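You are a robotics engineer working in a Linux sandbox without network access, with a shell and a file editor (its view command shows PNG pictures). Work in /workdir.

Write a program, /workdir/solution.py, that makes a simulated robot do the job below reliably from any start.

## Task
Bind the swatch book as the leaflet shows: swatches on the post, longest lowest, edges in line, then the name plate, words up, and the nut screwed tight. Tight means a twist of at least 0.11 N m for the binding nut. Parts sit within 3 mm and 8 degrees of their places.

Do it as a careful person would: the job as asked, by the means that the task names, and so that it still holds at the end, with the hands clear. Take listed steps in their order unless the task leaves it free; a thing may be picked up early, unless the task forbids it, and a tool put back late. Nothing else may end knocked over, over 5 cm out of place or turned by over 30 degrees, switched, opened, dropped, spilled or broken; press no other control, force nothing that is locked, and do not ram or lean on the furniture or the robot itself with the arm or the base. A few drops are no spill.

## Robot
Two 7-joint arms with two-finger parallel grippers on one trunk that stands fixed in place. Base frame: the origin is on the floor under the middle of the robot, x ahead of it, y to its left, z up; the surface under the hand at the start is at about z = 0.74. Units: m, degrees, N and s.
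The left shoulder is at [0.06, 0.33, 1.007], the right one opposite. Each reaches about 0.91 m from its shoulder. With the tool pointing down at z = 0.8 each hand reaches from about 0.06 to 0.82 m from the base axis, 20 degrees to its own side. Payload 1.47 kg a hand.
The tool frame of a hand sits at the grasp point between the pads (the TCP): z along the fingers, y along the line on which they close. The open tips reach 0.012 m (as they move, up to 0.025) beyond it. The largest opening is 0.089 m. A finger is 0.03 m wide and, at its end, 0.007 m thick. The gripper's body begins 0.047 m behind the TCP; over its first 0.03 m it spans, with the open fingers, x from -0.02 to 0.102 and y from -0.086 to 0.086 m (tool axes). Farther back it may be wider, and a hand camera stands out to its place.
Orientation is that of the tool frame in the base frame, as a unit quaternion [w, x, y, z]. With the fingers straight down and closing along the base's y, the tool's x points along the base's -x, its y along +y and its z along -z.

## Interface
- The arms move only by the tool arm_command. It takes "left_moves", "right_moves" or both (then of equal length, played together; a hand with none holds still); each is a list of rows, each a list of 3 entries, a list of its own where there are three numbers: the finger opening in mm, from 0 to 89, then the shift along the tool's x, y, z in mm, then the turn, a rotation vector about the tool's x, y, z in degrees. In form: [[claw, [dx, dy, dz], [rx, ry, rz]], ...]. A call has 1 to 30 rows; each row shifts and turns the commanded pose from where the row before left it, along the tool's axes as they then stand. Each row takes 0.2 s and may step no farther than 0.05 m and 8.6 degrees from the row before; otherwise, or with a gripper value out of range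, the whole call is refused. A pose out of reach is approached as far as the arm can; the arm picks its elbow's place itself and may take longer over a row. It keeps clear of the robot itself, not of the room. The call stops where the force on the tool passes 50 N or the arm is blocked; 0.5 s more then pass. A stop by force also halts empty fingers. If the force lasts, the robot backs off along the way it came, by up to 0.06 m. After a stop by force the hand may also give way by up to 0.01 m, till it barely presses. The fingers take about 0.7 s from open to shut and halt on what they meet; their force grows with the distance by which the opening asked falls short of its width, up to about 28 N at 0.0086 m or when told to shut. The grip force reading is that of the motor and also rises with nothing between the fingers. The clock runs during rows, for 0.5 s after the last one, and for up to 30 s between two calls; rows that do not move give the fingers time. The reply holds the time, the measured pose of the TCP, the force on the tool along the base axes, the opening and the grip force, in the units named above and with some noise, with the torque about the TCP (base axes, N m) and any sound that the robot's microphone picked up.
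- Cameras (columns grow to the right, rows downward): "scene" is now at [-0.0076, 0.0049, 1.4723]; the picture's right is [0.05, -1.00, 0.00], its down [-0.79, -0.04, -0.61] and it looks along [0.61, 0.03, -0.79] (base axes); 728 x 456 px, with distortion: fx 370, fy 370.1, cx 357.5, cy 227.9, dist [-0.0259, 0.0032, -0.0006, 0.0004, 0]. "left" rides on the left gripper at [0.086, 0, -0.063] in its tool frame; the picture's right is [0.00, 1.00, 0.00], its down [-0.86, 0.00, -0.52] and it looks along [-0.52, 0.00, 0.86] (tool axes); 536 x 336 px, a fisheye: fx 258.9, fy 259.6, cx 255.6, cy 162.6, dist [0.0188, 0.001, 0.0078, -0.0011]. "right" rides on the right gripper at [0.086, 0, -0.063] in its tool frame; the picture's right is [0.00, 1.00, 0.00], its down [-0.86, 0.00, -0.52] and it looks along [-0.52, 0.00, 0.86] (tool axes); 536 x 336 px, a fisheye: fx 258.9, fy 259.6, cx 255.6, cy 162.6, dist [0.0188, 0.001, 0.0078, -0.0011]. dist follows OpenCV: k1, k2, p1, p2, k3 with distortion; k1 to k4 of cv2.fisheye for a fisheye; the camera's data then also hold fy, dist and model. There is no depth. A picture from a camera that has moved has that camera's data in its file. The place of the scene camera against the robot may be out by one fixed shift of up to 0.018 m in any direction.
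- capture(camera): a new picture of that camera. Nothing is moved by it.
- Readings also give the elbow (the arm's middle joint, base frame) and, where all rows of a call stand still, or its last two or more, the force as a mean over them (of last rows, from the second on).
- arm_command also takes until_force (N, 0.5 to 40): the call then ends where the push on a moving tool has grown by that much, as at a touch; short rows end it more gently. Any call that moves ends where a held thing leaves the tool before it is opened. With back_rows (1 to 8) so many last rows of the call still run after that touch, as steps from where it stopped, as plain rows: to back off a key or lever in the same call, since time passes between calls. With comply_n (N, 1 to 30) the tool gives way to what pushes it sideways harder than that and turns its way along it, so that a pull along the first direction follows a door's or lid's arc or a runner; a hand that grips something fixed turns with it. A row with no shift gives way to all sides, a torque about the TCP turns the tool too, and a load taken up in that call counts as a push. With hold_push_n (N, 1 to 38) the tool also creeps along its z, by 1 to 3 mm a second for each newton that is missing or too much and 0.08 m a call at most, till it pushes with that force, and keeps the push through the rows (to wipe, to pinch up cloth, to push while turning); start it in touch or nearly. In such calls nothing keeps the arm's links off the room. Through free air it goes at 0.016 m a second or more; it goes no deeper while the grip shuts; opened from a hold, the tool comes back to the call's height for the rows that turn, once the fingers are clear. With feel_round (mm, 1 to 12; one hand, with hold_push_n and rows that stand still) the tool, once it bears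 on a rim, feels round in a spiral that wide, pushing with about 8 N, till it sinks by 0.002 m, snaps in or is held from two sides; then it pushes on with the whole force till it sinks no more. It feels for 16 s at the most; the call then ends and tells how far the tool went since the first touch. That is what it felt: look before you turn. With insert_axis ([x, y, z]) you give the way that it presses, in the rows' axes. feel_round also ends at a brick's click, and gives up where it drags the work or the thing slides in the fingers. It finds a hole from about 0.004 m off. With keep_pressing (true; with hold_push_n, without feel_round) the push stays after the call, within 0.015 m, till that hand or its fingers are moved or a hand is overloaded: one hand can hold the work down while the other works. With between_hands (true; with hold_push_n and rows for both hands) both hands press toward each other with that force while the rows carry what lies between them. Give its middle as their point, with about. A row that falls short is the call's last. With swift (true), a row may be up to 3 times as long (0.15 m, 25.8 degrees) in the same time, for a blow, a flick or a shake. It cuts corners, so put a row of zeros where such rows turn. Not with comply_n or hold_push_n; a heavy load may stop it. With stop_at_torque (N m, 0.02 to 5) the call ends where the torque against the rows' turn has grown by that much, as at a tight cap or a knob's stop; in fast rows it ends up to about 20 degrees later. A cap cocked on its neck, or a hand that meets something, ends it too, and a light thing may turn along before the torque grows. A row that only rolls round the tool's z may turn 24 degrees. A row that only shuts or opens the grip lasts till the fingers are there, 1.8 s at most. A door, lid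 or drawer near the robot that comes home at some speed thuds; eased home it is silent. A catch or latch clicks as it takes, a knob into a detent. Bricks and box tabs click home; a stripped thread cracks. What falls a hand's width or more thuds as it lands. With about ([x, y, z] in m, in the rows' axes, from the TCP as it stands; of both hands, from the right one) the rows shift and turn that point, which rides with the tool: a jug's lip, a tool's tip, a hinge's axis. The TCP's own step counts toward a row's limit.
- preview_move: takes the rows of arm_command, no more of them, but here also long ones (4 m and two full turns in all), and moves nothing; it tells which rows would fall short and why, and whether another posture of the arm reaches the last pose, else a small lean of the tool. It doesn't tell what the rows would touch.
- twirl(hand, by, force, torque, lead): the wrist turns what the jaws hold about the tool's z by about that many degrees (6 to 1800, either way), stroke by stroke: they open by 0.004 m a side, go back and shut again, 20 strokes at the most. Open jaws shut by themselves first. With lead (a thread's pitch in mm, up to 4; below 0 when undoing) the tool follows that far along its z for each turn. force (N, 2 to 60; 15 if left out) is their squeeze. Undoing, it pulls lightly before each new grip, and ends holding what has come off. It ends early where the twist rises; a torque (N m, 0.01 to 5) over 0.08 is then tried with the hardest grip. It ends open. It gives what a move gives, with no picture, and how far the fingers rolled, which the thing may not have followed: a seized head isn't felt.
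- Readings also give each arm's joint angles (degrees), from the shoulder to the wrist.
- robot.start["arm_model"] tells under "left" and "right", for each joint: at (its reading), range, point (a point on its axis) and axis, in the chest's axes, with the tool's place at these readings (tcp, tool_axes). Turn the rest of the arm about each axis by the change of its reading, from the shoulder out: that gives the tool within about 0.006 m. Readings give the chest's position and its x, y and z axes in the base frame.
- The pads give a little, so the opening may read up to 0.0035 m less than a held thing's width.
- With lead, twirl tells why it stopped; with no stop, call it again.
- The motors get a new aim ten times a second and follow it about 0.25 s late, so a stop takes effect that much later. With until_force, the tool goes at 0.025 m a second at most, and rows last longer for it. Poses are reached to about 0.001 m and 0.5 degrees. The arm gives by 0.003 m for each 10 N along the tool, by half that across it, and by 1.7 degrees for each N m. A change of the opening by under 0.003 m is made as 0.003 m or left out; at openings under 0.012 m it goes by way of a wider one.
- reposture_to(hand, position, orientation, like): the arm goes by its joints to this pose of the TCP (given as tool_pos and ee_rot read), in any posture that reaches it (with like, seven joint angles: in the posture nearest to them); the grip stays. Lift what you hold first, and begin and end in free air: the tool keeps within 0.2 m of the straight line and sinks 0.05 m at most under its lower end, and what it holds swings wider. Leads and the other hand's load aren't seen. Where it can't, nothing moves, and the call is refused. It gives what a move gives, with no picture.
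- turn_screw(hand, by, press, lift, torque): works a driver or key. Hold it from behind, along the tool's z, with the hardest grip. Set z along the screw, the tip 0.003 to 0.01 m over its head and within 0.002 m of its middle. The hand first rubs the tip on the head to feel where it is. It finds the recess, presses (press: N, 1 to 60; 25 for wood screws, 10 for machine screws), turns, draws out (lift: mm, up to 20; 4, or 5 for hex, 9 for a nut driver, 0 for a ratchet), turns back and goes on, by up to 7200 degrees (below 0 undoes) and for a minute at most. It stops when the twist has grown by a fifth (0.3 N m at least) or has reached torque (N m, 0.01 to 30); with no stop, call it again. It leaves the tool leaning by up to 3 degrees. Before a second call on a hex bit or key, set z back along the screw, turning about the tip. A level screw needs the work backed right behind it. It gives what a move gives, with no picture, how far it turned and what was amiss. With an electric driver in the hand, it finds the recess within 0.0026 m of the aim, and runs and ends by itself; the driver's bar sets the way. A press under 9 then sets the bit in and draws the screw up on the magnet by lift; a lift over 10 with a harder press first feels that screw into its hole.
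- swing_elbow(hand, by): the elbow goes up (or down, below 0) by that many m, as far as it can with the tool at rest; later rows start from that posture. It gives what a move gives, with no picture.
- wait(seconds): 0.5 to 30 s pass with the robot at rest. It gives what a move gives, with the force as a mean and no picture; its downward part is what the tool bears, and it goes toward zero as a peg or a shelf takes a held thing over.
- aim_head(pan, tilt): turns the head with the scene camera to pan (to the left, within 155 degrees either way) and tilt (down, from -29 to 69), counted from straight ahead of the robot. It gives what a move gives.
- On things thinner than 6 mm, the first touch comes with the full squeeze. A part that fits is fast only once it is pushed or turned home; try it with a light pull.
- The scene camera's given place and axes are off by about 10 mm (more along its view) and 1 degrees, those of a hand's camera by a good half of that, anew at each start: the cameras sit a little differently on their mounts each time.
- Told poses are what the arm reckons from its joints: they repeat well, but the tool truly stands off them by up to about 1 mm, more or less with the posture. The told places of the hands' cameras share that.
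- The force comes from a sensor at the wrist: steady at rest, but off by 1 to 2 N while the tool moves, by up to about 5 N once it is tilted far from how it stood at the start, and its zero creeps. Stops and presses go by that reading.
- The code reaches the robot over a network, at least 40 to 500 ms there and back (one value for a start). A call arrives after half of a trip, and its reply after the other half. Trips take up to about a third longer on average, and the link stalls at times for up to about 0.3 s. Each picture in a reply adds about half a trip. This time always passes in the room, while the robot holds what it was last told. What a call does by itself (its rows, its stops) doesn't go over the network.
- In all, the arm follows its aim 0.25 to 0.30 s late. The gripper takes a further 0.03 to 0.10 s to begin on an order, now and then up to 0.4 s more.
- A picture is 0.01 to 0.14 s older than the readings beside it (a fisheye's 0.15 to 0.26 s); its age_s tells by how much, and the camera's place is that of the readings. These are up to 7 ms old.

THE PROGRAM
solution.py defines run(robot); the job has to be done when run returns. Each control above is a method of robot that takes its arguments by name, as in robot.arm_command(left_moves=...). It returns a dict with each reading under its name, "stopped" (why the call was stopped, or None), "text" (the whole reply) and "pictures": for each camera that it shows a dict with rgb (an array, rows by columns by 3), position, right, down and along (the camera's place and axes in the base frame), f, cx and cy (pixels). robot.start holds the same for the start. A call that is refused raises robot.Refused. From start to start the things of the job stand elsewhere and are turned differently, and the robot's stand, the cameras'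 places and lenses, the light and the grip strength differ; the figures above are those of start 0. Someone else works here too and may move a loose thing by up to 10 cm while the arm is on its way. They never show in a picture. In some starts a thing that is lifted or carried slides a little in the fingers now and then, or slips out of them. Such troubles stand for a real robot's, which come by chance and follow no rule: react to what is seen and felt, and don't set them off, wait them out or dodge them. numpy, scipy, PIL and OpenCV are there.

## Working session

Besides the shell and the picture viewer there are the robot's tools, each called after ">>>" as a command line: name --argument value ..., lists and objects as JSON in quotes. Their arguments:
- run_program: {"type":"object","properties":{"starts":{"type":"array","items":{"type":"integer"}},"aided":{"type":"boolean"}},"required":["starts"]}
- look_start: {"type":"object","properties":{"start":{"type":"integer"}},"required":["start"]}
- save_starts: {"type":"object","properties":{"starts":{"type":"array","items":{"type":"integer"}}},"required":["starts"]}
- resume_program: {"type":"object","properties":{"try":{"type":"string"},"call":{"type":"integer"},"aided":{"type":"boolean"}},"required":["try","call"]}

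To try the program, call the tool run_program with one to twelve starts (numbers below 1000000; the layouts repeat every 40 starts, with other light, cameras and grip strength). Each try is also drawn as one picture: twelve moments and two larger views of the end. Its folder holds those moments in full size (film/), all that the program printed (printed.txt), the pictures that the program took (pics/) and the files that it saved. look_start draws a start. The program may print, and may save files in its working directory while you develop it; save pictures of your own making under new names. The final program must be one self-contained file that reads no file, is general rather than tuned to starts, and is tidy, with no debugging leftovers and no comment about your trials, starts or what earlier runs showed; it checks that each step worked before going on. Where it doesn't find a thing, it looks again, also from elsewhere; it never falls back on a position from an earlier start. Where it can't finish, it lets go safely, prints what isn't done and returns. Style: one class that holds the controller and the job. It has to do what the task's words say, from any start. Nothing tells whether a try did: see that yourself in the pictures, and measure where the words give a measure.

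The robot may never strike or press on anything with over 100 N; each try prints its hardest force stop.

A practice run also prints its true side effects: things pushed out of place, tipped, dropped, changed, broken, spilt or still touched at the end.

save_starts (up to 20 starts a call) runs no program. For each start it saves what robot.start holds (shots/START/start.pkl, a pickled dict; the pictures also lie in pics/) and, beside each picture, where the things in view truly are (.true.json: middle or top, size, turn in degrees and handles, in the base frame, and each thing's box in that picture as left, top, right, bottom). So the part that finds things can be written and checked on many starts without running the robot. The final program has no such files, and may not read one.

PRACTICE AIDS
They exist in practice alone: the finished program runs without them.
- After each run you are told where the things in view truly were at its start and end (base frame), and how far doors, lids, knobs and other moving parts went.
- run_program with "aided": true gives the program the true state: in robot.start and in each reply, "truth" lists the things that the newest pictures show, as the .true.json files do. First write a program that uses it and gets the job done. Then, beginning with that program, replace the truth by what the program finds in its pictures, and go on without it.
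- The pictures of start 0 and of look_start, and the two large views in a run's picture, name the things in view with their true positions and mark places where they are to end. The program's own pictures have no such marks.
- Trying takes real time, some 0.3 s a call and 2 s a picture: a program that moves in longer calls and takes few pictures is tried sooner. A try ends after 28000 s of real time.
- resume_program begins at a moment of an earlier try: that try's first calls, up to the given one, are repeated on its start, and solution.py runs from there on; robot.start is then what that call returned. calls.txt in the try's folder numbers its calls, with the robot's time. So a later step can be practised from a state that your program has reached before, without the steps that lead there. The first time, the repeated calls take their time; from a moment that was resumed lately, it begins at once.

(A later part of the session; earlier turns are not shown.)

```bash
cd /workdir && cat src/40_survey.py
```

```text
    # ---------------------------------------------------------------- survey

    def look_at(self, hand, point, heading, height):
        """A picture of a point, from so high over the table and with the camera at this heading."""
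        camera, point = self.mount[hand][:3, 3], np.array([*point[:2], self.table[hand]])
        ahead = camera[0] - (height - camera[2]) * np.tan(np.radians(20))
        pose = level(point, heading) @ frame((-ahead, 0, height)) @ FACE_DOWN
        self.travel(hand, self.within_reach(hand, pose, point), still=3)
        return self.look(hand)

    def calibrate(self, hand, views, places):
        """Adjust the camera's mount till all views agree on where the swatches lie."""
        parts = [part for part in SWATCHES if part.name in places]
        told, sightings = self.mount[hand], []
        for v, view in enumerate(views):
            for p, part in enumerate(parts):
                place = places[part.name]
                pose = self.find(view, part, middle(part, place), 0.04,
                                 heading_of(place) + np.arange(-8, 9, 4), slack=0.01)
                if pose is not None:
                    pose = min(self.turned_over(part, pose), key=lambda option: apart(option, place))
                    sightings.append((v, p, self.find_edges(view, part, pose, 2)))
        if len({v for v, _, _ in sightings}) < len(views) - 1:
            return False

        def unpack(values):
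            mount = told @ frame(0.006 * values[:3], 0.6 * values[3:6])
            moves, strays = np.split(values[6:].reshape(-1, 3), [len(parts)])
            poses = [places[part.name] @ level((0.02 * x, 0.02 * y, 0), 3 * turn)
                     for part, (x, y, turn) in zip(parts, moves)]
            return mount, poses, [frame(0.0003 * stray) @ view.tool @ mount for view, stray in zip(views, strays)]

        def errors(values):
            _, poses, cameras = unpack(values)
            return np.concatenate([self.edge_errors(views[v], poses[p], found, cameras[v])
                                   for v, p, found in sightings])

        values = np.zeros(6 + 3 * len(parts) + 3 * len(views))
        for scale in (10, 2, 0.7, 0.5):
            if scale < 1:
                sightings = [(v, p, self.find_edges(view, part, poses[p], 2))
                             for v, view in enumerate(views) for p, part in enumerate(parts)]
            weight = np.concatenate([found.weight * (found.edges < 4) for _, _, found in sightings])
            values = adjust(errors, values, weight, scale)
            self.mount[hand], poses, _ = unpack(values)
        self.note("calibrated", hand, len(parts), np.round(values[:6], 1), np.median(abs(errors(values))[weight > 0.3]), values[-3 * len(views):])  #D
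        return np.median(abs(errors(values))[weight > 0.3]) < 0.4

    def survey(self, hand):
        """Calibrate the hand's camera on the swatches on its side; returns the views taken."""
        side = HANDS[hand]
        self.reposture(hand, level((0.42, 0.3 * side, self.table[hand] + 0.28), -90 * side) @ FACE_DOWN)
        for x, y in ((0.56, 0.2), (0.62, 0.1), (0.5, 0.3), (0.56, 0.2)):
            centre = np.array([x, side * y, self.table[hand] + SWATCHES[0].top])
            views = [self.look_at(hand, centre, -90 * side, 0.3)]
            self.learn_table_colour(views[0])
            places = {}
            for part in SWATCHES:
                pose = self.find(views[0], part, centre, 0.24, slack=0.01)
                if pose is not None and middle(part, pose)[1] * side > 0:
                    places[part.name] = raised(pose, centre[2] - pose[2, 3])
            if len(places) < 2:
                continue
            centre = np.mean([middle(part, places[part.name]) for part in SWATCHES if part.name in places], 0)
            for heading, height, ahead in ((-90, 0.16, -0.04), (0, 0.24, 0), (90, 0.16, 0.04), (90, 0.28, -0.15)):
                views.append(self.look_at(hand, centre + (ahead, 0, 0), heading * side, height))
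            if self.calibrate(hand, views, places):
                return views + [self.look_at(hand, (0.58, 0), 90 * side, 0.28)]
        raise RuntimeError(f"the {hand} camera could not be calibrated on the swatches")

    def spot(self, view, part, centre=(0.58, 0), radius=0.38, height=None):
        """Look for a part that lies so high over the table, and note its place if it shows."""
        centre = np.array([*centre[:2], self.table[view.hand] + (height or part.top)])
        pose = self.find(view, part, centre, radius)
        if pose is not None:
            self.places[part.name] = pose
        return pose is not None

    def locate(self, part):
        """Look for a part, first round its last place and then all over the work space."""
        last = [middle(part, self.places[part.name])] if part.name in self.places else []
        grid = [(x, y, 0) for x in (0.5, 0.68) for y in (0.1, 0.3, -0.3, -0.1)]
        heights = [part.top] if part is BOARD else [part.top, *(part.thick + np.arange(0, 0.03, 0.008))]
        for heading, height in ((90, 0.24), (0, 0.18)):
            for point in last + sorted(grid, key=lambda point: np.linalg.norm(point - last[0]) if last else 0):
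                hand = self.nearest_hand(frame(point))
                view = self.look_at(hand, point, heading * HANDS[hand], height)
                if any(self.spot(view, part, point, 0.18, over) for over in heights):
                    self.note("located", part.name, self.places[part.name][:3, 3], heading_of(self.places[part.name]))  #D
                    return
        raise RuntimeError(f"the {part.name} is nowhere to be seen")

    def take_stock(self):
        """Calibrate both hands, find all parts and map the work space."""
        views = [view for hand in HANDS for view in self.survey(hand)]
        for part in PARTS:
            nearest_first = sorted(views, key=lambda view: view.tool[2, 3])
            if not any(self.spot(view, part) for view in nearest_first):
                self.locate(part)
        self.map_work_space()
        for hand in HANDS:
            self.feel_table(hand)

    def map_work_space(self):
        """Note where the rests and the plate's block stand, and the area that the job takes up."""
        for part in SWATCHES:
            pose = self.places[part.name]
            self.fixtures.append(apply(level(middle(part, pose), heading_of(pose)), footprint(REST)))
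        for points in (footprint(PLATE, 0.006), finger_room(PLATE, PLATE.grip)):
            self.fixtures.append(apply(self.places[PLATE.name], points))
        self.area = np.vstack([apply(self.places[part.name], footprint(part, 0.015)) for part in PARTS])

    def free_room(self, without=None):
        """A function that tells how far points are from the things and the work space's rim."""
        corner, cell = np.array([0.1, -0.6]), 0.002
        bare = np.zeros((450, 600), np.uint8)

        def cells(points):
            return np.clip(np.round((points[..., :2] - corner) / cell), 0, np.subtract(bare.shape, 1)).astype(np.int32)

        def paint(points, value):
            cv2.fillConvexPoly(bare, cv2.convexHull(cells(points)[:, ::-1].copy()), value)

        if without in (None, BOARD):
            paint(self.area, 1)
        else:
            bare[:] = 1
        for outline in self.fixtures:
            paint(outline, 0)
        for part in PARTS[self.stacked:]:
            if part is not without:
                paint(apply(self.places[part.name], footprint(part)), 0)
        distance = (ndimage.distance_transform_edt(bare) - ndimage.distance_transform_edt(1 - bare)) * cell
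        return lambda points: distance[tuple(np.moveaxis(cells(points), -1, 0))]

    @staticmethod
    def spots():
        """A grid over the part of the table that both hands reach."""
        return np.array([(x, y, 0) for x in np.arange(0.3, 0.7, 0.005) for y in np.arange(-0.25, 0.25, 0.005)])

    def bareness(self, spots):
        """How well spots suit as a bare place near the middle of the work space."""
        return np.minimum(self.free_room()(spots), 0.04) - 0.03 * np.linalg.norm(spots - (0.52, 0, 0), axis=1)

    def feel_table(self, hand):
        """Touch the bare table to learn its height, and with it that of the camera."""
        spots, reach = self.spots(), tip_reach(0.02)
        merit = self.bareness(spots)
        self.set_claw(hand, 0.02)
        for _ in range(4):
            spot = spots[merit.argmax()]
            self.travel(hand, level(spot + (0, 0, self.table[hand] + reach + 0.025), 0) @ FACE_DOWN)
            touched = not self.lower(hand, 0.04, step=0.002)
            higher = self.tool(hand)[2, 3] - reach - self.table[hand]
            self.note("table", hand, higher, self.state[hand + "_contact_force"], spot)  #D
            self.rise(hand)
            if touched and abs(higher) < 0.003:
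                self.table[hand] += higher
                self.mount[hand] = frame((0, 0, -higher)) @ self.mount[hand]
                self.set_claw(hand, WIDE_OPEN)
                return
            merit[np.linalg.norm(spots - spot, axis=1) < 0.06] = -1
        raise RuntimeError(f"the {hand} hand did not feel the table")

    def book_margin(self, posts, heading, room):
        """The least room or reach to spare for the work on a board with its post at these points."""
        def at(points):
            return posts[:, None] + apply(level((0, 0, 0), heading), points)

        margins = [room(at(np.vstack([footprint(BOARD), finger_room(BOARD, 0.025)]))).min(1),
                   self.area[:, 0].max() - 0.06 - posts[:, 0]]     # the leaflet stands behind
        for hand, arm in self.arms.items():
            spans = at([(0, 0, 0), (-0.03, 0, 0)])[..., :2] - arm.shoulder[:2]
            bearings = np.degrees(np.arctan2(spans[:, 0, 1], spans[:, 0, 0]))
            margins += [0.695 - np.linalg.norm(spans, axis=2).max(1), (165 - abs(wrap(heading - bearings))) / 1000]
        return np.min(margins, axis=0)

    def better_place(self):
        """A pose for the board at which both hands can work on it; None if it lies well enough."""
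        book, spots, room = self.places[BOARD.name], self.spots(), self.free_room(without=BOARD)
        now = self.book_margin(book[None, :3, 3], heading_of(book), room)[0]
        options = []
        for turn in range(-180, 180, 10):
            margins = self.book_margin(spots, heading_of(book) + turn, room)
            merit = np.minimum(margins, 0.02) - 0.01 * np.linalg.norm(spots[:, :2] - (0.5, 0), axis=1)
            best = merit.argmax()
            options.append((merit[best] - 7e-5 * abs(turn), margins[best], turn, spots[best]))
        _, margin, turn, spot = max(options, key=lambda option: option[0])
        self.note("margin", now, margin, turn, spot)  #D
        if now >= 0 or margin < now + 0.008:
            return None
        return level(spot + (0, 0, book[2, 3]), heading_of(book) + turn)
```

```bash
cd /workdir && cat src/50_job.py
```

```text
    # -------------------------------------------------------------- handling

    def grasp_pose(self, hand, part, pose, grip):
        """The tool's pose with the fingers at the part's long sides and the camera at its near end."""
        point, reach = apply(pose, (-grip, 0, -part.thick / 2)), tip_reach(part.width)
        tool = self.within_reach(hand, pose @ frame((-grip, 0, reach - part.thick / 2)) @ FACE_DOWN, point)
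        tips = finger_tips(tool, part.width)[..., 2]
        floor = self.table[hand] + (0.002 if part is NUT else 0.0007)
        return raised(tool, max(point[2] - part.thick / 2 - 0.0015 - tips.mean(1).max(), floor - tips.min()))

    def choose_grasp(self, part, goal):
        """The hand, the part's pose and the place of the grip that leave the most room and reach."""
        pose, room = self.places[part.name], self.free_room(without=part)
        if part is not NUT and part is not BOARD:
            return self.nearest_hand(pose), pose, part.grip + (0, 0, 0.015, -0.01)[self.misses % 4]
        grips = np.arange(0.02, 0.13, 0.005) if part is BOARD else [0]
        poses = [level(pose[:3, 3], heading) for heading in range(0, 360, 15)] if part is NUT else [pose]

        def merit(option):
            hand, pose, grip = option
            ends = [pose] if goal is None or part is NUT else [pose, goal]
            tools = [end @ frame((-grip, 0, 0.02)) @ FACE_DOWN for end in ends]
            wrist = max(abs(wrap(heading_of(end) - self.bearing(hand, end))) for end in ends)
            spare = min(self.spare_reach(hand, tool) for tool in tools)
            return (min(0.008, *(room(apply(end, finger_room(part, grip))).min() for end in ends))
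                    + 0.2 * min(0.03, spare) + 0.01 * spare - 0.05 * abs(grip - part.grip)
                    - 0.1 * max(0, apply(pose, (0.06 - grip, 0, 0))[0] - self.area[:, 0].max())
                    - 1e-5 * wrist - 1e-4 * max(0, wrist - 150))

        return max(itertools.product(HANDS, poses, grips), key=merit)

    def pick(self, part, goal=None):
        """Look at the part and take it up; returns the hand, or None if the part was not got."""
        hand, pose, grip = self.choose_grasp(part, goal)
        self.set_claw(hand, part.width + 0.014)
        tool = self.grasp_pose(hand, part, pose, grip)
        height = self.table[hand] + CARRY_HEIGHT + 0.025
        if part is BOARD:
            self.inspect(hand)
            found = self.places[part.name]
        else:
            self.travel(hand, raised(tool, height - tool[2, 3]), still=3)
            view = self.look(hand)
            found = self.find(view, part, middle(part, pose), 0.02, heading_of(pose) + np.arange(-8, 9, 4))
            if found is None:
                self.note("NOT FOUND", part.name)  #D
                self.locate(part)
                return None
            self.places[part.name] = found = level(found[:3, 3], heading_of(pose)) if part is NUT else found
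            self.note("seen", part.name, 1000 * (found - pose)[:3, 3], heading_of(found) - heading_of(pose), self.support(view, part, found))  #D
        if apart(found, pose) > 0.015:
            self.note("MOVED", part.name)  #D
            return None
        tool = self.grasp_pose(hand, part, found, grip)
        self.travel(hand, raised(tool, height - tool[2, 3]), still=1)
        self.lower(hand, self.tool(hand)[2, 3] - tool[2, 3])
        self.note("at pick", 1000 * (self.tool(hand) - tool)[:3, 3], "lean", tilt_of(tool @ FACE_DOWN), "grip", grip)  #D
        if self.tool(hand)[2, 3] - tool[2, 3] < 0.002:
            self.set_claw(hand, part.width - 0.006)
            pose = FACE_DOWN @ np.linalg.inv(self.tool(hand)) @ found
            self.held[hand] = Record(part=part, pose=FACE_DOWN @ frame(pose[:3, 3], split(pose)[1]))
            self.note("gripped", part.name, self.opening(hand), self.state[hand + "_gripper_force"], 1000 * self.held[hand].pose[:3, 3], self.state[hand + "_contact_force"])  #D
            if self.is_holding(hand) and self.rise(hand) and self.is_holding(hand):
                return hand
        self.note("PICK MISSED", part.name, self.opening(hand))  #D
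        self.misses += 1
        self.release(hand)
        return None

    def release(self, hand):
        """Open the fingers a little and lift them off."""
        if self.held[hand]:
            self.places[self.held[hand].part.name] = self.upright(hand)
            self.set_claw(hand, self.held[hand].part.width + 0.012)
            self.held[hand] = None
        self.rise(hand)

    def upright(self, hand):
        """Where the held part would lie if the hand let it go now."""
        held = self.held[hand]
        pose = self.tool(hand) @ held.pose
        return level((*pose[:2, 3], self.places[held.part.name][2, 3]), heading_of(pose))

    def put_down(self, hand, pose):
        """Carry the held part to a pose, lower it till it bears, and let it go."""
        tool = pose @ np.linalg.inv(self.held[hand].pose)
        lift = max(0.01, self.carrying_height(hand) - tool[2, 3])
        if self.is_holding(hand) and self.travel(hand, raised(tool, lift), still=1):
            self.lower(hand, lift + 0.002, force=2.5)
        self.release(hand)

    def see_held(self, view):
        """Measure how the part sits in the fingers, and mask it out; False if it does not show."""
        held, fingers = self.held[view.hand], view.tool @ FACE_DOWN
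        depth = held.pose[2, 3]
        for side in (1, -1):
            self.hide(view, apply(fingers, [(x, side * y, -depth) for x in (0.012, -0.13) for y in (0.015, 0.04)]))

        def shown(pose):
            return self.support(view, held.part, pose, (0, 4, 4) if held.part is NUT else (0, 1, 3, 4, 4))

        expected = view.tool @ held.pose
        pose = self.fit(view, held.part, expected, place=0.002, height=0.0005, tilt=0.3, turn=0)
        self.note("held", 1000 * (np.linalg.inv(view.tool) @ pose)[:3, 3], np.array([self.support(view, held.part, pose, [e]) for e in range(5)]))  #D
        if shown(pose) < 0.85:
            slides = [expected @ frame((x, 0, z)) for x in np.arange(-0.012, 0.013, 0.004) for z in (0.002, -0.002)]
            loose = max((self.fit(view, held.part, slid, place=0.003, height=0.003, tilt=4, turn=1)
                         for slid in slides), key=shown)
            self.note("SLID?", shown(pose), shown(loose), 1000 * (np.linalg.inv(view.tool) @ loose)[:3, 3], turn_of(np.linalg.inv(fingers) @ loose))  #D
            if shown(loose) > shown(pose) + 0.1:
                pose = loose
        good = shown(pose) > 0.55
        if good:
            held.pose = np.linalg.inv(view.tool) @ pose
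        points = self.outline(held.part)[0]
        self.hide(view, apply(pose, np.vstack([points, points - (0, 0, held.part.thick)])))
        return good

    # -------------------------------------------------------------- stacking

    def inspect(self, hand):
        """Look at the book from above and note where it lies; returns the view."""
        for _ in range(4):
            book = self.places[BOARD.name]
            view = self.look_at(hand, middle(BOARD, book), heading_of(book), 0.19)
            centre = np.array([*middle(BOARD, book)[:2], self.table[hand] + BOARD.top])
            found = self.find(view, BOARD, centre, 0.02, heading_of(book) + np.arange(-8, 9, 4), slack=0.0003)
            if found is not None:
                self.places[BOARD.name] = found
                self.note("book", 1000 * (found - book)[:3, 3], heading_of(found), self.support(view, BOARD, found), self.book_likeness(view, found))  #D
                return view
            self.note("BOOK NOT FOUND")  #D
            self.locate(BOARD)
        raise RuntimeError("the book does not show clearly")

    def bring_book(self):
        """Move the board if the hands cannot both work on it where it lies."""
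        for _ in range(6):
            if self.book_place is not None and apart(self.book_place, self.places[BOARD.name]) < 0.008:
                return
            goal = self.better_place()
            if goal is None:
                self.book_place = self.places[BOARD.name]
            elif hand := self.pick(BOARD, goal):
                self.put_down(hand, goal)
                self.inspect(hand)
        raise RuntimeError("the board could not be brought within reach")

    def bring_nut(self):
        """Lay the nut nearer if a hand has to lean to reach it."""
        for _ in range(6):
            hand, pose, grip = self.choose_grasp(NUT, None)
            if tilt_of(self.grasp_pose(hand, NUT, pose, grip) @ FACE_DOWN) < 1:
                return
            spots = self.spots()
            spot = spots[self.bareness(spots).argmax()]
            if hand := self.pick(NUT):
                self.put_down(hand, level(spot + (0, 0, pose[2, 3]), heading_of(self.upright(hand))))
        raise RuntimeError("the nut could not be brought within reach")

    def thread(self, hand):
        """Put the held part's hole over the post and slide it down; False if it did not go on."""
        held, book = self.held[hand], self.places[BOARD.name]
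        part, camera = held.part, self.mount[hand][:3, 3]
        heading = self.bearing(hand, book) if part is NUT else heading_of(book)
        top = np.array([*book[:2, 3], self.table[hand] + POST.top])
        for _ in range(4):
            above = 0.004 - camera[0], camera[1], self.carrying_height(hand) - top[2]
            lookout = level(top, heading) @ frame(above) @ FACE_DOWN
            if not self.travel(hand, self.within_reach(hand, lookout, apply(lookout, camera)), still=3):
                return False
            view = self.look(hand)
            if not self.see_held(view) or (top := self.find_post(view, top)) is None:
                return False
            hole = held.pose[:3, 3]
            hover = level(top + (0, 0, part.thick + 0.002), heading) @ np.linalg.inv(held.pose)
            if not self.settle(hand, hover, hole):
                return False
            self.note("hover", 1000 * (apply(self.tool(hand), hole) - top))  #D
            if not self.lower(hand, 0.006, step=0.001) and part is NUT and self.is_holding(hand):
                self.send(hand, [STILL] * 3, hold_push_n=4, feel_round=3)
            depth = top[2] + part.thick - apply(self.tool(hand), hole)[2]
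            self.note("through", 1000 * depth, 1000 * (apply(self.tool(hand), hole) - top), self.state[hand + "_contact_force"])  #D
            if depth > 0.003:
                self.slide_down(hand)
                return True
        return False

    def slide_down(self, hand):
        """Lower the threaded part till the finger tips near the stack, or the nut meets its thread."""
        part = self.held[hand].part
        if part is NUT:
            self.lower(hand, 0.003, step=0.001)
            return
        floor = self.table[hand] + BOARD.thick + self.layer_height(self.stacked) + 0.0007
        angles = np.radians(np.arange(0, 361, 45))
        circle = [(0, 0, 0), *((0.0007 * np.cos(a), 0.0007 * np.sin(a), 0.0005) for a in angles), (0, 0, 0.0005)]
        for _ in range(5):
            left = finger_tips(self.tool(hand), part.width)[..., 2].min() - floor
            if left < 0.001 or self.lower(hand, left, step=0.003) or not self.is_holding(hand):
                break
            # It has caught on the step under the thread: circling under a light push frees it.
            self.send(hand, [(step, np.zeros(3)) for step in np.diff(circle, axis=0)])
        self.note("down", 1000 * (finger_tips(self.tool(hand), part.width)[..., 2].min() - floor), self.state[hand + "_contact_force"])  #D

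    def is_on_post(self, view, part):
        """Whether the view shows the part on the post, right on top of the stack."""
        book = self.places[BOARD.name]
        if part is NUT:
            return self.find_nut(view) is not None
        pose, support = self.find_layer(view, book, self.stacked)
        self.note("layer", part.name, 1000 * (np.linalg.inv(book) @ pose)[:3, 3], wrap(heading_of(pose) - heading_of(book)), support, self.support(view, part, pose, [2]), self.face_likeness(view, part, pose))  #D
        return (apart(pose, book) < 0.003 and support > 0.55 and self.support(view, part, pose, [2]) > 0.5
                and self.face_likeness(view, part, pose) > 0.15)

    def add(self, part):
        """Put the next part on the post, trying again till the camera shows it there."""
        self.misses = 0
        for _ in range(10):
            self.bring_book()
            if part is NUT:
                self.bring_nut()
            if not (hand := self.pick(part)):
                continue
            if self.thread(hand):
                self.release(hand)
            else:
                self.note("THREAD FAILED", part.name, self.opening(hand))  #D
                self.put_down(hand, self.places[part.name])
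            if self.is_on_post(self.inspect(hand), part):
                self.stacked += 1
                return
            self.note("NOT ON POST", part.name)  #D
            self.locate(part)
        raise RuntimeError(f"the {part.name} did not go onto the post")

    # --------------------------------------------------------------- binding

    def out_of_line(self, view):
        """The names of the layers whose middles stand over 2 mm or 4 degrees off the board's line."""
        book, names = self.places[BOARD.name], []
        for index, part in enumerate(LAYERS):
            turn, support = self.layer_turn(view, book, index)
            self.note("line", part.name, turn, support)  #D
            if support < 0.3 or abs(turn) > min(4, np.degrees(0.002 / (part.length / 2 - part.end))):
                names.append(part.name)
        return names

    def square_up(self, hand):
        """Close the fingers on the sides of the stack, which brings all its edges in line."""
        width = SWATCHES[0].width
        tool = self.places[BOARD.name] @ frame((-0.02, 0, tip_reach(width) + 0.001)) @ FACE_DOWN
        self.set_claw(hand, 0.08)
        self.travel(hand, raised(tool, self.carrying_height(hand) - tool[2, 3]))
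        self.settle(hand, raised(tool, 0.04))
        if self.lower(hand, self.tool(hand)[2, 3] - tool[2, 3]):
            self.set_claw(hand, width - 0.004)
            self.note("squared", self.opening(hand), 1000 * (self.tool(hand) - tool)[:3, 3], self.state[hand + "_contact_force"])  #D
            self.set_claw(hand, 0.07)
        self.rise(hand)

    def steady(self, hand):
        """Press on the label with shut fingers, leaning away from the other arm; False if it is not felt."""
        label = apply(self.places[BOARD.name], (LABEL.end - 0.008, 0, 0))
        label[2] = self.table[hand] + BOARD.top
        tool = level(label, -70 * HANDS[hand]) @ frame(turn=(0, -35, 0)) @ FACE_DOWN @ frame((0.015, 0, -tip_reach(0)))
        tool = self.within_reach(hand, tool, label)
        self.set_claw(hand, 0)
        self.move(hand, raised(tool, 0.07), still=1)
        distance, angle = self.miss(hand, raised(tool, 0.07))
        touched = distance < 0.004 and angle < 3 and not self.lower(hand, 0.074, step=0.003)
        self.note("steady", distance, angle, touched, 1000 * (self.tool(hand) - tool)[:3, 3], self.state[hand + "_joint angles"])  #D
        return touched and self.miss(hand, tool)[0] < 0.004 and self.send(
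            hand, [STILL] * 3, hold_push_n=10, keep_pressing=True,
            insert_axis=(-self.tool(hand)[2, :3]).tolist())

    def roll(self, hand, by, sink=0.0, still=0, **stops):
        """Turn the tool about its z, clockwise from above, sinking so far meanwhile; False if stopped."""
        count = int(abs(by) / 22) + 1
        return self.send(hand, [((0, 0, sink / count), (0, 0, by / count))] * count + [STILL] * still, **stops)

    def tighten(self, hand):
        """Turn the nut in small steps till the fingers slip on it; returns the twist that it bore."""
        zero, twists = self.state[hand + "_torque"][2], [0, 0]
        self.set_claw(hand, 0)
        while len(twists) < 12 and sorted(twists)[-2] < 1.5 * TIGHT:
            self.roll(hand, 10, still=3)
            twists.append(self.state[hand + "_torque"][2] - zero)
            if twists[-1] > 2.2 * TIGHT:
                return twists[-1]
        self.note("twists", np.array(twists))  #D
        return sorted(twists)[-2]

    def screw(self, hand, helper):
        """Screw the nut down stroke by stroke while the other hand holds the board; returns the twist."""
        book = self.places[BOARD.name]
        bearing = self.bearing(hand, book)
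        heading = bearing + wrap(heading_of(book) - bearing)
        first = min(heading + 115, bearing + 165)       # the camera keeps off the helper's side
        stroke = first - max(heading - 115, bearing - 165)
        height = self.table[hand] + BOARD.thick + self.layer_height(len(LAYERS)) + 0.005 + tip_reach(NUT.width)
        self.set_claw(hand, NUT.width + 0.012)
        self.park(helper)
        self.travel(hand, level((*book[:2, 3], height + 0.035), first) @ FACE_DOWN)
        nut = self.find_nut(self.look(hand)) if self.steady(helper) else None
        if nut is None:
            return 0
        tool = level((*nut[:2, 3], height), first) @ FACE_DOWN
        if not (self.settle(hand, raised(tool, 0.02)) and self.lower(hand, 0.02)):
            return 0
        seated, twist = False, 0
        for _ in range(int(11 * 360 / stroke)):
            if seated:
                twist = self.tighten(hand)
                if twist > 1.15 * TIGHT:
                    break
                seated = False
            else:
                self.set_claw(hand, 0)
                if abs(self.opening(hand) - NUT.width) > 0.0025:
                    break
                seated = not self.roll(hand, stroke, 2 * POST.pitch * stroke / 360, stop_at_torque=0.08)
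                self.note("stroke", seated, np.round(1000 * (self.tool(hand) - tool)[:3, 3], 1), self.state[hand + "_contact_force"], self.state[hand + "_torque"], self.state[helper + "_contact_force"], self.state[hand + "_joint angles"][6])  #D
            self.set_claw(hand, NUT.width + 0.009)
            self.roll(hand, -((first - heading_of(self.tool(hand) @ FACE_DOWN) + 30) % 360 - 30))
            if self.miss(hand, tool)[0] > 0.001:
                self.move(hand, tool)
        self.set_claw(hand, NUT.width + 0.012)
        return twist

    def bind(self):
        """Square the stack and screw the nut tight; returns the twist."""
        for _ in range(4):
            self.bring_book()
            helper = "left" if heading_of(self.places[BOARD.name]) < 0 else "right"
            hand = other_hand(helper)
            self.inspect(hand)
            self.square_up(hand)
            view = self.inspect(hand)
            if self.find_nut(view) is None:
                self.stacked = len(LAYERS)
                self.locate(NUT)
                self.add(NUT)
                continue
            twist = self.screw(hand, helper)
            self.rise(hand)
            self.park(helper)
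            view = self.inspect(hand)
            nut, crooked = self.find_nut(view), self.out_of_line(view)
            gap = None if nut is None else nut[2, 3] - NUT.thick - self.places[BOARD.name][2, 3] - self.layer_height(len(LAYERS))
            self.note("bound", twist, gap, crooked)  #D
            if twist > TIGHT and gap is not None and gap < 0.004 and not crooked:
                return twist
        raise RuntimeError(f"twist {twist:.2f} N m, out of line: {', '.join(crooked) or 'none'}")

    def clear_hands(self):
        """Put down what is held and take both hands away from the work."""
        for hand in HANDS:
            try:
                if self.held[hand]:
                    self.put_down(hand, self.places[self.held[hand].part.name])
                self.set_claw(hand, max(self.opening(hand) + 0.008, self.claw[hand]))
                self.park(hand)
            except (RuntimeError, self.robot.Refused) as trouble:
                print(f"The {hand} hand is not clear: {trouble}")

    def run(self):
        try:
            self.take_stock()
            for part in LAYERS + [NUT]:
                self.add(part)
            print(f"The book is bound; the nut bore a twist of {self.bind():.2f} N m.")
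        except (RuntimeError, self.robot.Refused) as trouble:
            left = [f"{part.name} on the post" for part in PARTS[self.stacked:-1]] + ["edges in line, nut tight"]
            print(f"Stopped: {trouble}. Not done: {', '.join(left)}.")
        self.clear_hands()


def run(robot):
    SwatchBookBinder(robot).run()
```

```bash
cd /workdir && cat mk.sh dev.py r1.py res.py off.py t_stock.py; ls; ls runs | tail -30
```

```text
#!/bin/bash
# usage: mk.sh [extra files]  -> solution.py
cd /workdir; cat src/*.py > core.py; cat core.py "$@" > solution.py


import pickle, time, traceback
np.set_printoptions(precision=2, suppress=True, linewidth=200)
KEYS = {p.name: ('s%d' % round(p.length * 1000) if 'swatch' in p.name else p.name) for p in PARTS}
class Dev(SwatchBookBinder):
    def __init__(s, robot):
        s.log = open('dev.txt', 'w'); s.shots = []; s.truth = robot.start.get('truth'); s.known = {}
        s.t0 = time.time()
        super().__init__(robot)
    def note(s, *a):
        print('%.0f' % s.state['time'], *[np.round(x, 4) if isinstance(x, float) else x for x in a], file=s.log, flush=True)
    def look(s, hand):
        r = s.robot.capture(camera=hand); s.truth = r.get('truth')
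        v = s.make_view(hand, r['pictures'][hand])
        tag = '/'.join(f.name for f in traceback.extract_stack()[-4:-1])
        s.shots.append(dict(hand=hand, tag=tag, pic=r['pictures'][hand], state={k: x for k, x in s.state.items() if k not in ('pictures', 'truth', 'text', 'arm_model')}, truth=s.truth,
                            mount=s.mount[hand].copy(), table=s.table[hand], stacked=s.stacked, places=dict(s.places), held=s.held[hand] and Record(**s.held[hand].__dict__), colour=dict(s.table_colour), claw=dict(s.claw)))
        ch = []
        for x in s.truth or []:
            if 'size' not in x: continue
            k = x['name']
            if k == 'leather swatch': k = 's%d' % round(1000 * max(x['size'][:2]))
            elif k == 'swatch rest': k = 'restL' if x['centre'][1] > 0 else 'restR'
            now = np.array([*(1000 * np.array(x['centre'])), x['yaw'], x['tilt']])
            if k in s.known and (abs(now - s.known[k])[[0, 1, 2, 4]].max() > 3 or abs(wrap(now[3] - s.known[k][3])) > 3): ch.append('%s%s' % (k, np.round(now).astype(int).tolist())); s.known[k] = now
            s.known.setdefault(k, now)
        s.note('look', len(s.shots) - 1, hand, tag, 'j', *np.round(s.state[hand + '_joint angles']).astype(int), *ch)
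        return v
    def reposture(s, hand, goal):
        s.note('reposture', hand, goal[:3, 3], s.state[hand + '_joint angles']); super().reposture(hand, goal)
    def send(s, hand, rows, **k):
        r = super().send(hand, rows, **k)
        if not r: s.note('stop', hand, traceback.extract_stack()[-3].name, s.state['stopped'].split(':', 1)[-1][:70], 'F', s.state[hand + '_contact_force'], 'p', s.state[hand + '_tool_pos'])
        for l in s.state['text'].split('\n'):
            if any(w in l for w in ('sound', 'thud', 'crack', 'click', 'short', 'heard', 'microphone')): s.note('TEXT', l[:200])
        return r
    def dump(s):
        st = {k: x for k, x in s.robot.start.items()}
        pickle.dump(dict(shots=s.shots, start=st, me={k: x for k, x in s.__dict__.items() if k not in ('robot', 'log', 'shots', 'state')}), open('dev.pkl', 'wb'))
        s.note('end real', time.time() - s.t0, 'cpu', time.process_time())
    def tr(s, hand, t=''):
        T = s.robot.capture(camera=hand).get('truth') or []
        s.note(t, 'tcp', np.round(1000 * s.tool(hand)[:3, 3], 1), 'hd %.0f' % heading_of(s.tool(hand) @ FACE_DOWN), 'F', s.state[hand + '_contact_force'], 'T', s.state[hand + '_torque'], 'w', s.opening(hand),
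               [(x['name'][-5:], [round(1000 * c) for c in x['centre']], x['yaw'], x['tilt']) for x in T if x['name'] in ('binding nut', 'back board', 'name plate')])
def run(robot):
    b = Dev(robot)
    try:
        b.run()
    finally:
        b.dump()
"usage: res.py RUN SHOT body.py -> solution.py that restores the state at that shot; prints the call number"
import sys,pickle,subprocess,numpy as np
run,i,body=sys.argv[1],int(sys.argv[2]),sys.argv[3]
D=pickle.load(open(f'/workdir/runs/{run}/dev.pkl','rb'));s=D['shots'][i];me=D['me']
L=lambda d:'{'+','.join(f'{k!r}:np.array({np.asarray(v).tolist()})' for k,v in d.items())+'}'
h=s['held'];hand=s['hand']
code=f'''
def restored(robot):
    class D2(Dev):
        def measure_arm(s,h): return Record(**{{k:np.array(v) for k,v in {({h:{k:np.asarray(v).tolist() for k,v in a.__dict__.items()} for h,a in me['arms'].items()})!r}[h].items()}})
        def told_mount(s,h): return {L(me['mount'])}[h]
    if 'left_tool_pos' not in robot.start: robot.start.update(robot.wait(seconds=0.5))
    b=D2(robot);b.table={ {k:float(v) for k,v in me['table'].items()} };b.table_colour={L(me['table_colour'])};b.places={L(s['places'])};b.stacked={s['stacked']}
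'''
if h: code+=f"    part=[p for p in LAYERS+[NUT,BOARD] if p.name=={h.part.name!r}][0];b.held[{hand!r}]=Record(part=part,pose=np.array({h.pose.tolist()}));b.claw[{hand!r}]=part.width-0.006\n"
code+='    return b\n'
open('/workdir/v/restored.py','w').write(code)
subprocess.run(['/workdir/mk.sh','dev.py','v/restored.py',body])
calls=[l.split() for l in open(f'/workdir/runs/{run}/calls.txt') if 'capture' in l]
print('call',int(calls[len(calls)-len(D['shots'])+i][0])-1,'hand',hand,s['tag'],'stacked',s['stacked'])
import pickle,numpy as np,importlib,sys
from types import SimpleNamespace as NS
from core import *
from truth import things
np.set_printoptions(precision=2,suppress=True,linewidth=200)
KEY={p.name:('s%d'%round(p.length*1000) if 'swatch' in p.name else p.name) for p in LAYERS+[NUT,BOARD]}
def fake(d): return SwatchBookBinder(NS(start=d))
def true_pose(p,T):
    t=T[KEY[p.name]];return level([*t['centre'][:2],0.74+p.top],t['yaw']+180)@frame((p.length/2-p.end,0,0))
import cv2,glob
from mont import mont
def load(run):
    D=pickle.load(open(f'/workdir/runs/{run}/dev.pkl','rb'));return D
def restore(D,i,final=True):
    s=D['shots'][i];b=fake(D['start']);b.note=print;b.state=s['state'];b.mount=dict(D['me']['mount']);b.table=dict(D['me']['table']);b.table_colour=D['me']['table_colour']
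    if not final: b.mount[s['hand']]=s['mount']
    b.stacked=s['stacked'];b.places=dict(s['places']);b.held[s['hand']]=s['held']
    if s['held']: s['held'].part=[p for p in LAYERS+[NUT,BOARD] if p.name==s['held'].part.name][0]
    return b,b.make_view(s['hand'],s['pic'])
def truths(T):
    out={}
    for x in T or []:
        if 'size' in x: out['s%d'%round(x['size'][0]*1000) if x['name']=='leather swatch' else x['name']]=x
    return out
def draw(b,v,items=(),k=1,mask=False,crop=None):
    im=v.rgb[...,::-1].astype(np.uint8).copy()
    if mask: im[v.free<1]=im[v.free<1]//2+np.uint8([100,0,0])
    x0,y0,x1,y1=crop or (0,0,im.shape[1],im.shape[0]);x0=max(0,x0);y0=max(0,y0)
    im=cv2.resize(im[y0:y1,x0:x1],None,fx=k,fy=k,interpolation=cv2.INTER_CUBIC)
    for part,pose in items:
        if pose is None: continue
        for p in b.project(v,apply(pose,b.outline(part)[0])): cv2.circle(im,(int(round((p[0]-x0+.5)*k-.5)),int(round((p[1]-y0+.5)*k-.5))),0 if k<3 else 1,(0,255,255) if part is not POST else (255,0,255),-1)
    return im
from off import *
def err(p,pose,T):
    t=true_pose(p,T);d=1000*(np.array(middle(p,pose))-middle(p,t))
    return '%s(%.0f %.0f %.0f|%.0f)'%(p.name.split()[0 if 'swatch' in p.name else 1],*d,0 if p is NUT else wrap(heading_of(pose)-heading_of(t)))
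if __name__=='__main__':
  for run in sys.argv[1:]:
    D=load(run);s=int(run.split('start')[1])%40;T=things(s)
    sh=[x for x in D['shots'] if 'take_stock' not in x['tag'] and 'survey' not in x['tag']][0]
    print(run,*[err(p,sh['places'][p.name],T) for p in PARTS])
ba.py
ba2.py
base.py
col.py
core.py
dev.py
eng.py
feas.py
lay.py
mk.sh
mont.py
off.py
orth.py
p1.py
p2.py
p3.py
pics
r1.py
r2.py
r3.py
res.py
runs
shots
solution.py
src
start0
t_find.py
t_grasp.py
t_place.py
t_stat.py
t_stock.py
truth.py
v
003_start3
004_start0
005_start0
006_start0
006_start15
006_start24
006_start9
007_start0
007_start3
007_start30
008_start0
009_start0
010_start0
011_start0
012_start0
013_start0
014_start0
015_start0
016_start0
017_start0
018_start0
019_start0
020_start0
021_start0
022_start18
022_start3
022_start32
```

```bash
cd /workdir && cat runs/022_start3/dev.txt | cut -c1-220; cat truth.py; cat start0/pics/000_scene.json | head -50; ls start0 start0/pics; nproc
```

```text
0 reposture left [0.42 0.3  1.02] [37.7, -21.5, -16.3, 128.9, -6.2, 72.0, -155.7]
15 look 0 left take_stock/survey/look_at j 13 10 7 93 -1 77 -70
21 look 1 left take_stock/survey/look_at j 3 12 1 113 0 55 -86
26 look 2 left take_stock/survey/look_at j 10 20 -8 89 3 71 2
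30 look 3 left take_stock/survey/look_at j 20 28 -19 92 10 62 88
34 look 4 left take_stock/survey/look_at j 23 -16 -20 124 -6 72 96
34 calibrated left 4 [ 0.1  1.2 -0.8 -0.2 -0.3  0.6] 0.1574 [-1.14 -0.4  -0.78  0.76 -0.13  0.12 -0.16  0.92  0.   -0.15  0.53  0.15  0.68 -0.94  0.55]
40 look 5 left take_stock/survey/look_at j 36 24 -10 77 4 79 116
40 reposture right [ 0.42 -0.3   1.02] [-18.0, -9.3, -0.5, 131.5, 0.2, 57.9, 101.4]
48 reposture left [0.45 0.46 0.94] [13.0, -11.0, -30.2, 131.7, -6.5, 58.1, 76.6]
53 look 6 right take_stock/survey/look_at j 12 10 8 93 -2 77 -69
59 look 7 right take_stock/survey/look_at j 15 34 8 80 -5 66 -67
64 look 8 right take_stock/survey/look_at j 22 48 -6 44 5 86 17
68 look 9 right take_stock/survey/look_at j 27 56 -19 45 16 79 103
72 look 10 right take_stock/survey/look_at j 42 8 -23 100 3 73 109
72 calibrated right 3 [ 0.4 -0.6  2.7 -0.4  0.7 -0. ] 0.1486 [ 0.48 -0.4  -0.08 -0.66 -0.5  -0.43  1.07  0.69 -0.25  0.85 -0.07  0.61 -1.75  0.28  0.09]
77 look 11 right take_stock/survey/look_at j 45 26 -22 75 10 80 114 pronged buckle[660, 730, 762, 2, 0]
94 reposture right [ 0.45 -0.46  0.94] [27.9, -13.1, -44.2, 131.5, -10.6, 58.6, 80.2]
105 stop left lower  the force on the tool changed by as much as was asked; the commanded  F [0.2, -0.1, 0.6] p [0.5003, 0.0506, 0.7658]
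105 table left 0.0007 [0.2, -0.1, 0.6] [0.5  0.05 0.  ]
124 stop right lower  the force on the tool changed by as much as was asked; the commanded  F [-0.1, -0.5, 0.8] p [0.4992, 0.0505, 0.7642]
124 table right -0.0009 [-0.1, -0.5, 0.8] [0.5  0.05 0.  ]
128 margin -0.1277 0.0085 0 [0.63 0.06 0.  ]
138 look 12 left pick/inspect/look_at j 12 52 16 48 -13 81 12
138 book [0.87 3.31 0.24] -11.4545 0.99009514 [0.88]
145 at pick [0.16 0.02 0.16] lean 0.0 grip 0.05
148 gripped back board 0.0581 16.6 [49.79 -0.56 17.74] [-0.2, 0.2, 1.2]
155 stop left <genexpr>  the held thing left the tool; the commanded pose is now the measured  F [0.3, -0.1, 0.2] p [0.5764, 0.0696, 0.7926]
162 look 13 left bring_book/inspect/look_at j 9 22 21 96 -9 64 21 back board[581, 77, 762, 166, 0]
162 book [23.21  0.57  0.04] -14.1925 0.7493075 [0.86]
162 margin -0.0112 0.0089 0 [0.63 0.06 0.  ]
167 look 14 left pick/inspect/look_at j 9 26 20 90 -10 66 18
167 book [-0.61 -0.07 -0.03] -14.1365 0.99901533 [0.86]
174 at pick [ 0.03 -0.67  0.66] lean 0.0 grip 0.045
176 gripped back board 0.0581 15.9 [45.11 -0.37 17.69] [-0.1, 0.3, 1.0]
186 stop left lower  the force on the tool changed by as much as was asked; the commanded  F [-0.1, 0.2, 1.3] p [0.5814, 0.0658, 0.7629]
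192 look 15 left bring_book/inspect/look_at j 10 22 20 95 -8 64 18 back board[559, 72, 762, 165, 0]
192 book [ 0.06 -0.21 -0.15] -14.5825 0.99667233 [0.87]
192 margin 0.0089 0.008 0 [0.63 0.06 0.  ]
202 look 16 right run/add/pick j 11 56 20 58 -18 68 -42
202 seen black swatch [ 2.85 -3.15 -4.7 ] 0.4678 0.9609615
208 at pick [-0.31 -0.62  0.75] lean 0.0 grip 0.025
210 gripped black swatch 0.0435 0.3 [25.67  0.08 19.51] [0.2, 0.0, 0.2]
211 PICK MISSED black swatch 0.0435
218 look 17 right run/add/pick j 11 57 20 57 -17 69 -43 s154[701, -114, 758, -110, 0]
218 seen black swatch [ 8.26 -2.56  0.01] -1.836 0.96069825
223 at pick [-0.48  0.09  0.14] lean 0.0 grip 0.025
225 gripped black swatch 0.0435 0.1 [25.05  0.33 18.94] [0.1, -0.1, 0.3]
226 PICK MISSED black swatch 0.0435
232 look 18 right run/add/pick j 10 56 19 59 -17 68 -42
232 seen black swatch [ 3.55 -1.55  0.13] -1.15 0.95063245
238 at pick [ 0.86 -0.53  0.62] lean 0.0 grip 0.04
240 gripped black swatch 0.0435 0.0 [40.32 -0.58 18.82] [-0.7, 0.0, 0.6]
241 PICK MISSED black swatch 0.0435
247 look 19 right run/add/pick j 14 63 18 46 -17 73 -41 s154[707, -115, 758, -112, 0]
247 seen black swatch [ 3.39 -1.44 -0.35] -0.764 0.9451179
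253 at pick [ 0.25 -0.27 -0.44] lean 0.0 grip 0.015
255 gripped black swatch 0.0497 16.8 [14.81  0.   18.81] [-0.2, 0.2, 0.3]
263 look 20 right run/add/thread j 34 42 8 82 -7 57 58 s154[507, 87, 802, 166, 0] pronged buckle[660, 670, 762, -2, 0] pronged buckle[660, 730, 762, 2, 0]
263 held [15.11 -0.66 18.78] [1.   0.67 0.   0.67 0.9 ]
263 SLID? 0.8266667 0.8266667 [15.28 -0.63 18.6 ] [-0.01 -0.    0.03]
263 post [ 1.65 -0.3 ] 106.50126 0.4013 [254.46 236.59 132.19]
268 hover [-0.06  0.14  4.28]
270 through 5.0232 [ 0.04  0.34 -2.12] [0.1, 0.3, 0.0]
272 stop right lower  the force on the tool changed by as much as was asked; the commanded  F [0.4, 0.0, 1.0] p [0.613, 0.0585, 0.7926]
278 stop right lower  the force on the tool changed by as much as was asked; the commanded  F [0.1, 0.0, 0.5] p [0.6122, 0.058, 0.7918]
285 down -0.8221 [-0.4, 0.1, -0.1]
291 look 21 right add/inspect/look_at j 33 37 8 71 -5 72 56 s154[568, 70, 746, 166, 0] pronged buckle[660, 670, 762, -2, 0] pronged buckle[660, 730, 762, 2, 0]
291 BOOK NOT FOUND
300 look 22 left inspect/locate/look_at j 6 16 21 96 -6 70 118
300 located back board [0.63 0.06 0.74] -13.6552
308 look 23 right add/inspect/look_at j 32 38 10 70 -6 72 56 pronged buckle[660, 670, 762, -2, 0] pronged buckle[660, 730, 762, 2, 0]
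308 BOOK NOT FOUND
316 look 24 left inspect/locate/look_at j 7 16 20 96 -6 70 118
316 located back board [0.63 0.06 0.74] -13.5885
326 look 25 right add/inspect/look_at j 32 37 10 71 -6 72 56 pronged buckle[660, 670, 762, -2, 0] pronged buckle[660, 730, 762, 2, 0]
326 BOOK NOT FOUND
335 look 26 left inspect/locate/look_at j 4 15 23 97 -6 69 119
338 look 27 left inspect/locate/look_at j 2 2 22 112 -1 66 115
338 located back board [0.63 0.06 0.74] -13.6472
347 look 28 right add/inspect/look_at j 31 38 11 70 -7 73 56 pronged buckle[660, 670, 762, -2, 0] pronged buckle[660, 730, 762, 2, 0]
347 BOOK NOT FOUND
357 look 29 left inspect/locate/look_at j 7 15 20 96 -5 69 118
357 located back board [0.63 0.06 0.74] -13.5864
366 end real 366.508 cpu 27.7443
import json, numpy as np
def things(s):
    out={}
    for c in ('scene','left','right'):
        for x in json.load(open(f'/workdir/shots/{s}/pics/000_{c}.true.json'))['things']:
            if 'size' not in x: continue
            k=x['name']
            if k=='leather swatch': k='s%d'%round(x['size'][0]*1000)
            if k=='swatch rest': k='restL' if x['centre'][1]>0 else 'restR'
            out[k]=x
    return out
{"position": [-0.0076, 0.0049, 1.4723], "right": [0.0523, -0.9986, 0.0], "down": [-0.7938, -0.0416, -0.6067], "along": [0.6059, 0.0318, -0.7949], "f": 370.0, "cx": 357.5, "cy": 227.9, "fy": 370.1, "dist": [-0.0259, 0.0032, -0.0006, 0.0004, 0], "model": "radial", "age_s": 0.089}start0:
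pics

start0/pics:
000_left.json
000_left.png
000_right.json
000_right.png
000_scene.json
000_scene.png
2
```

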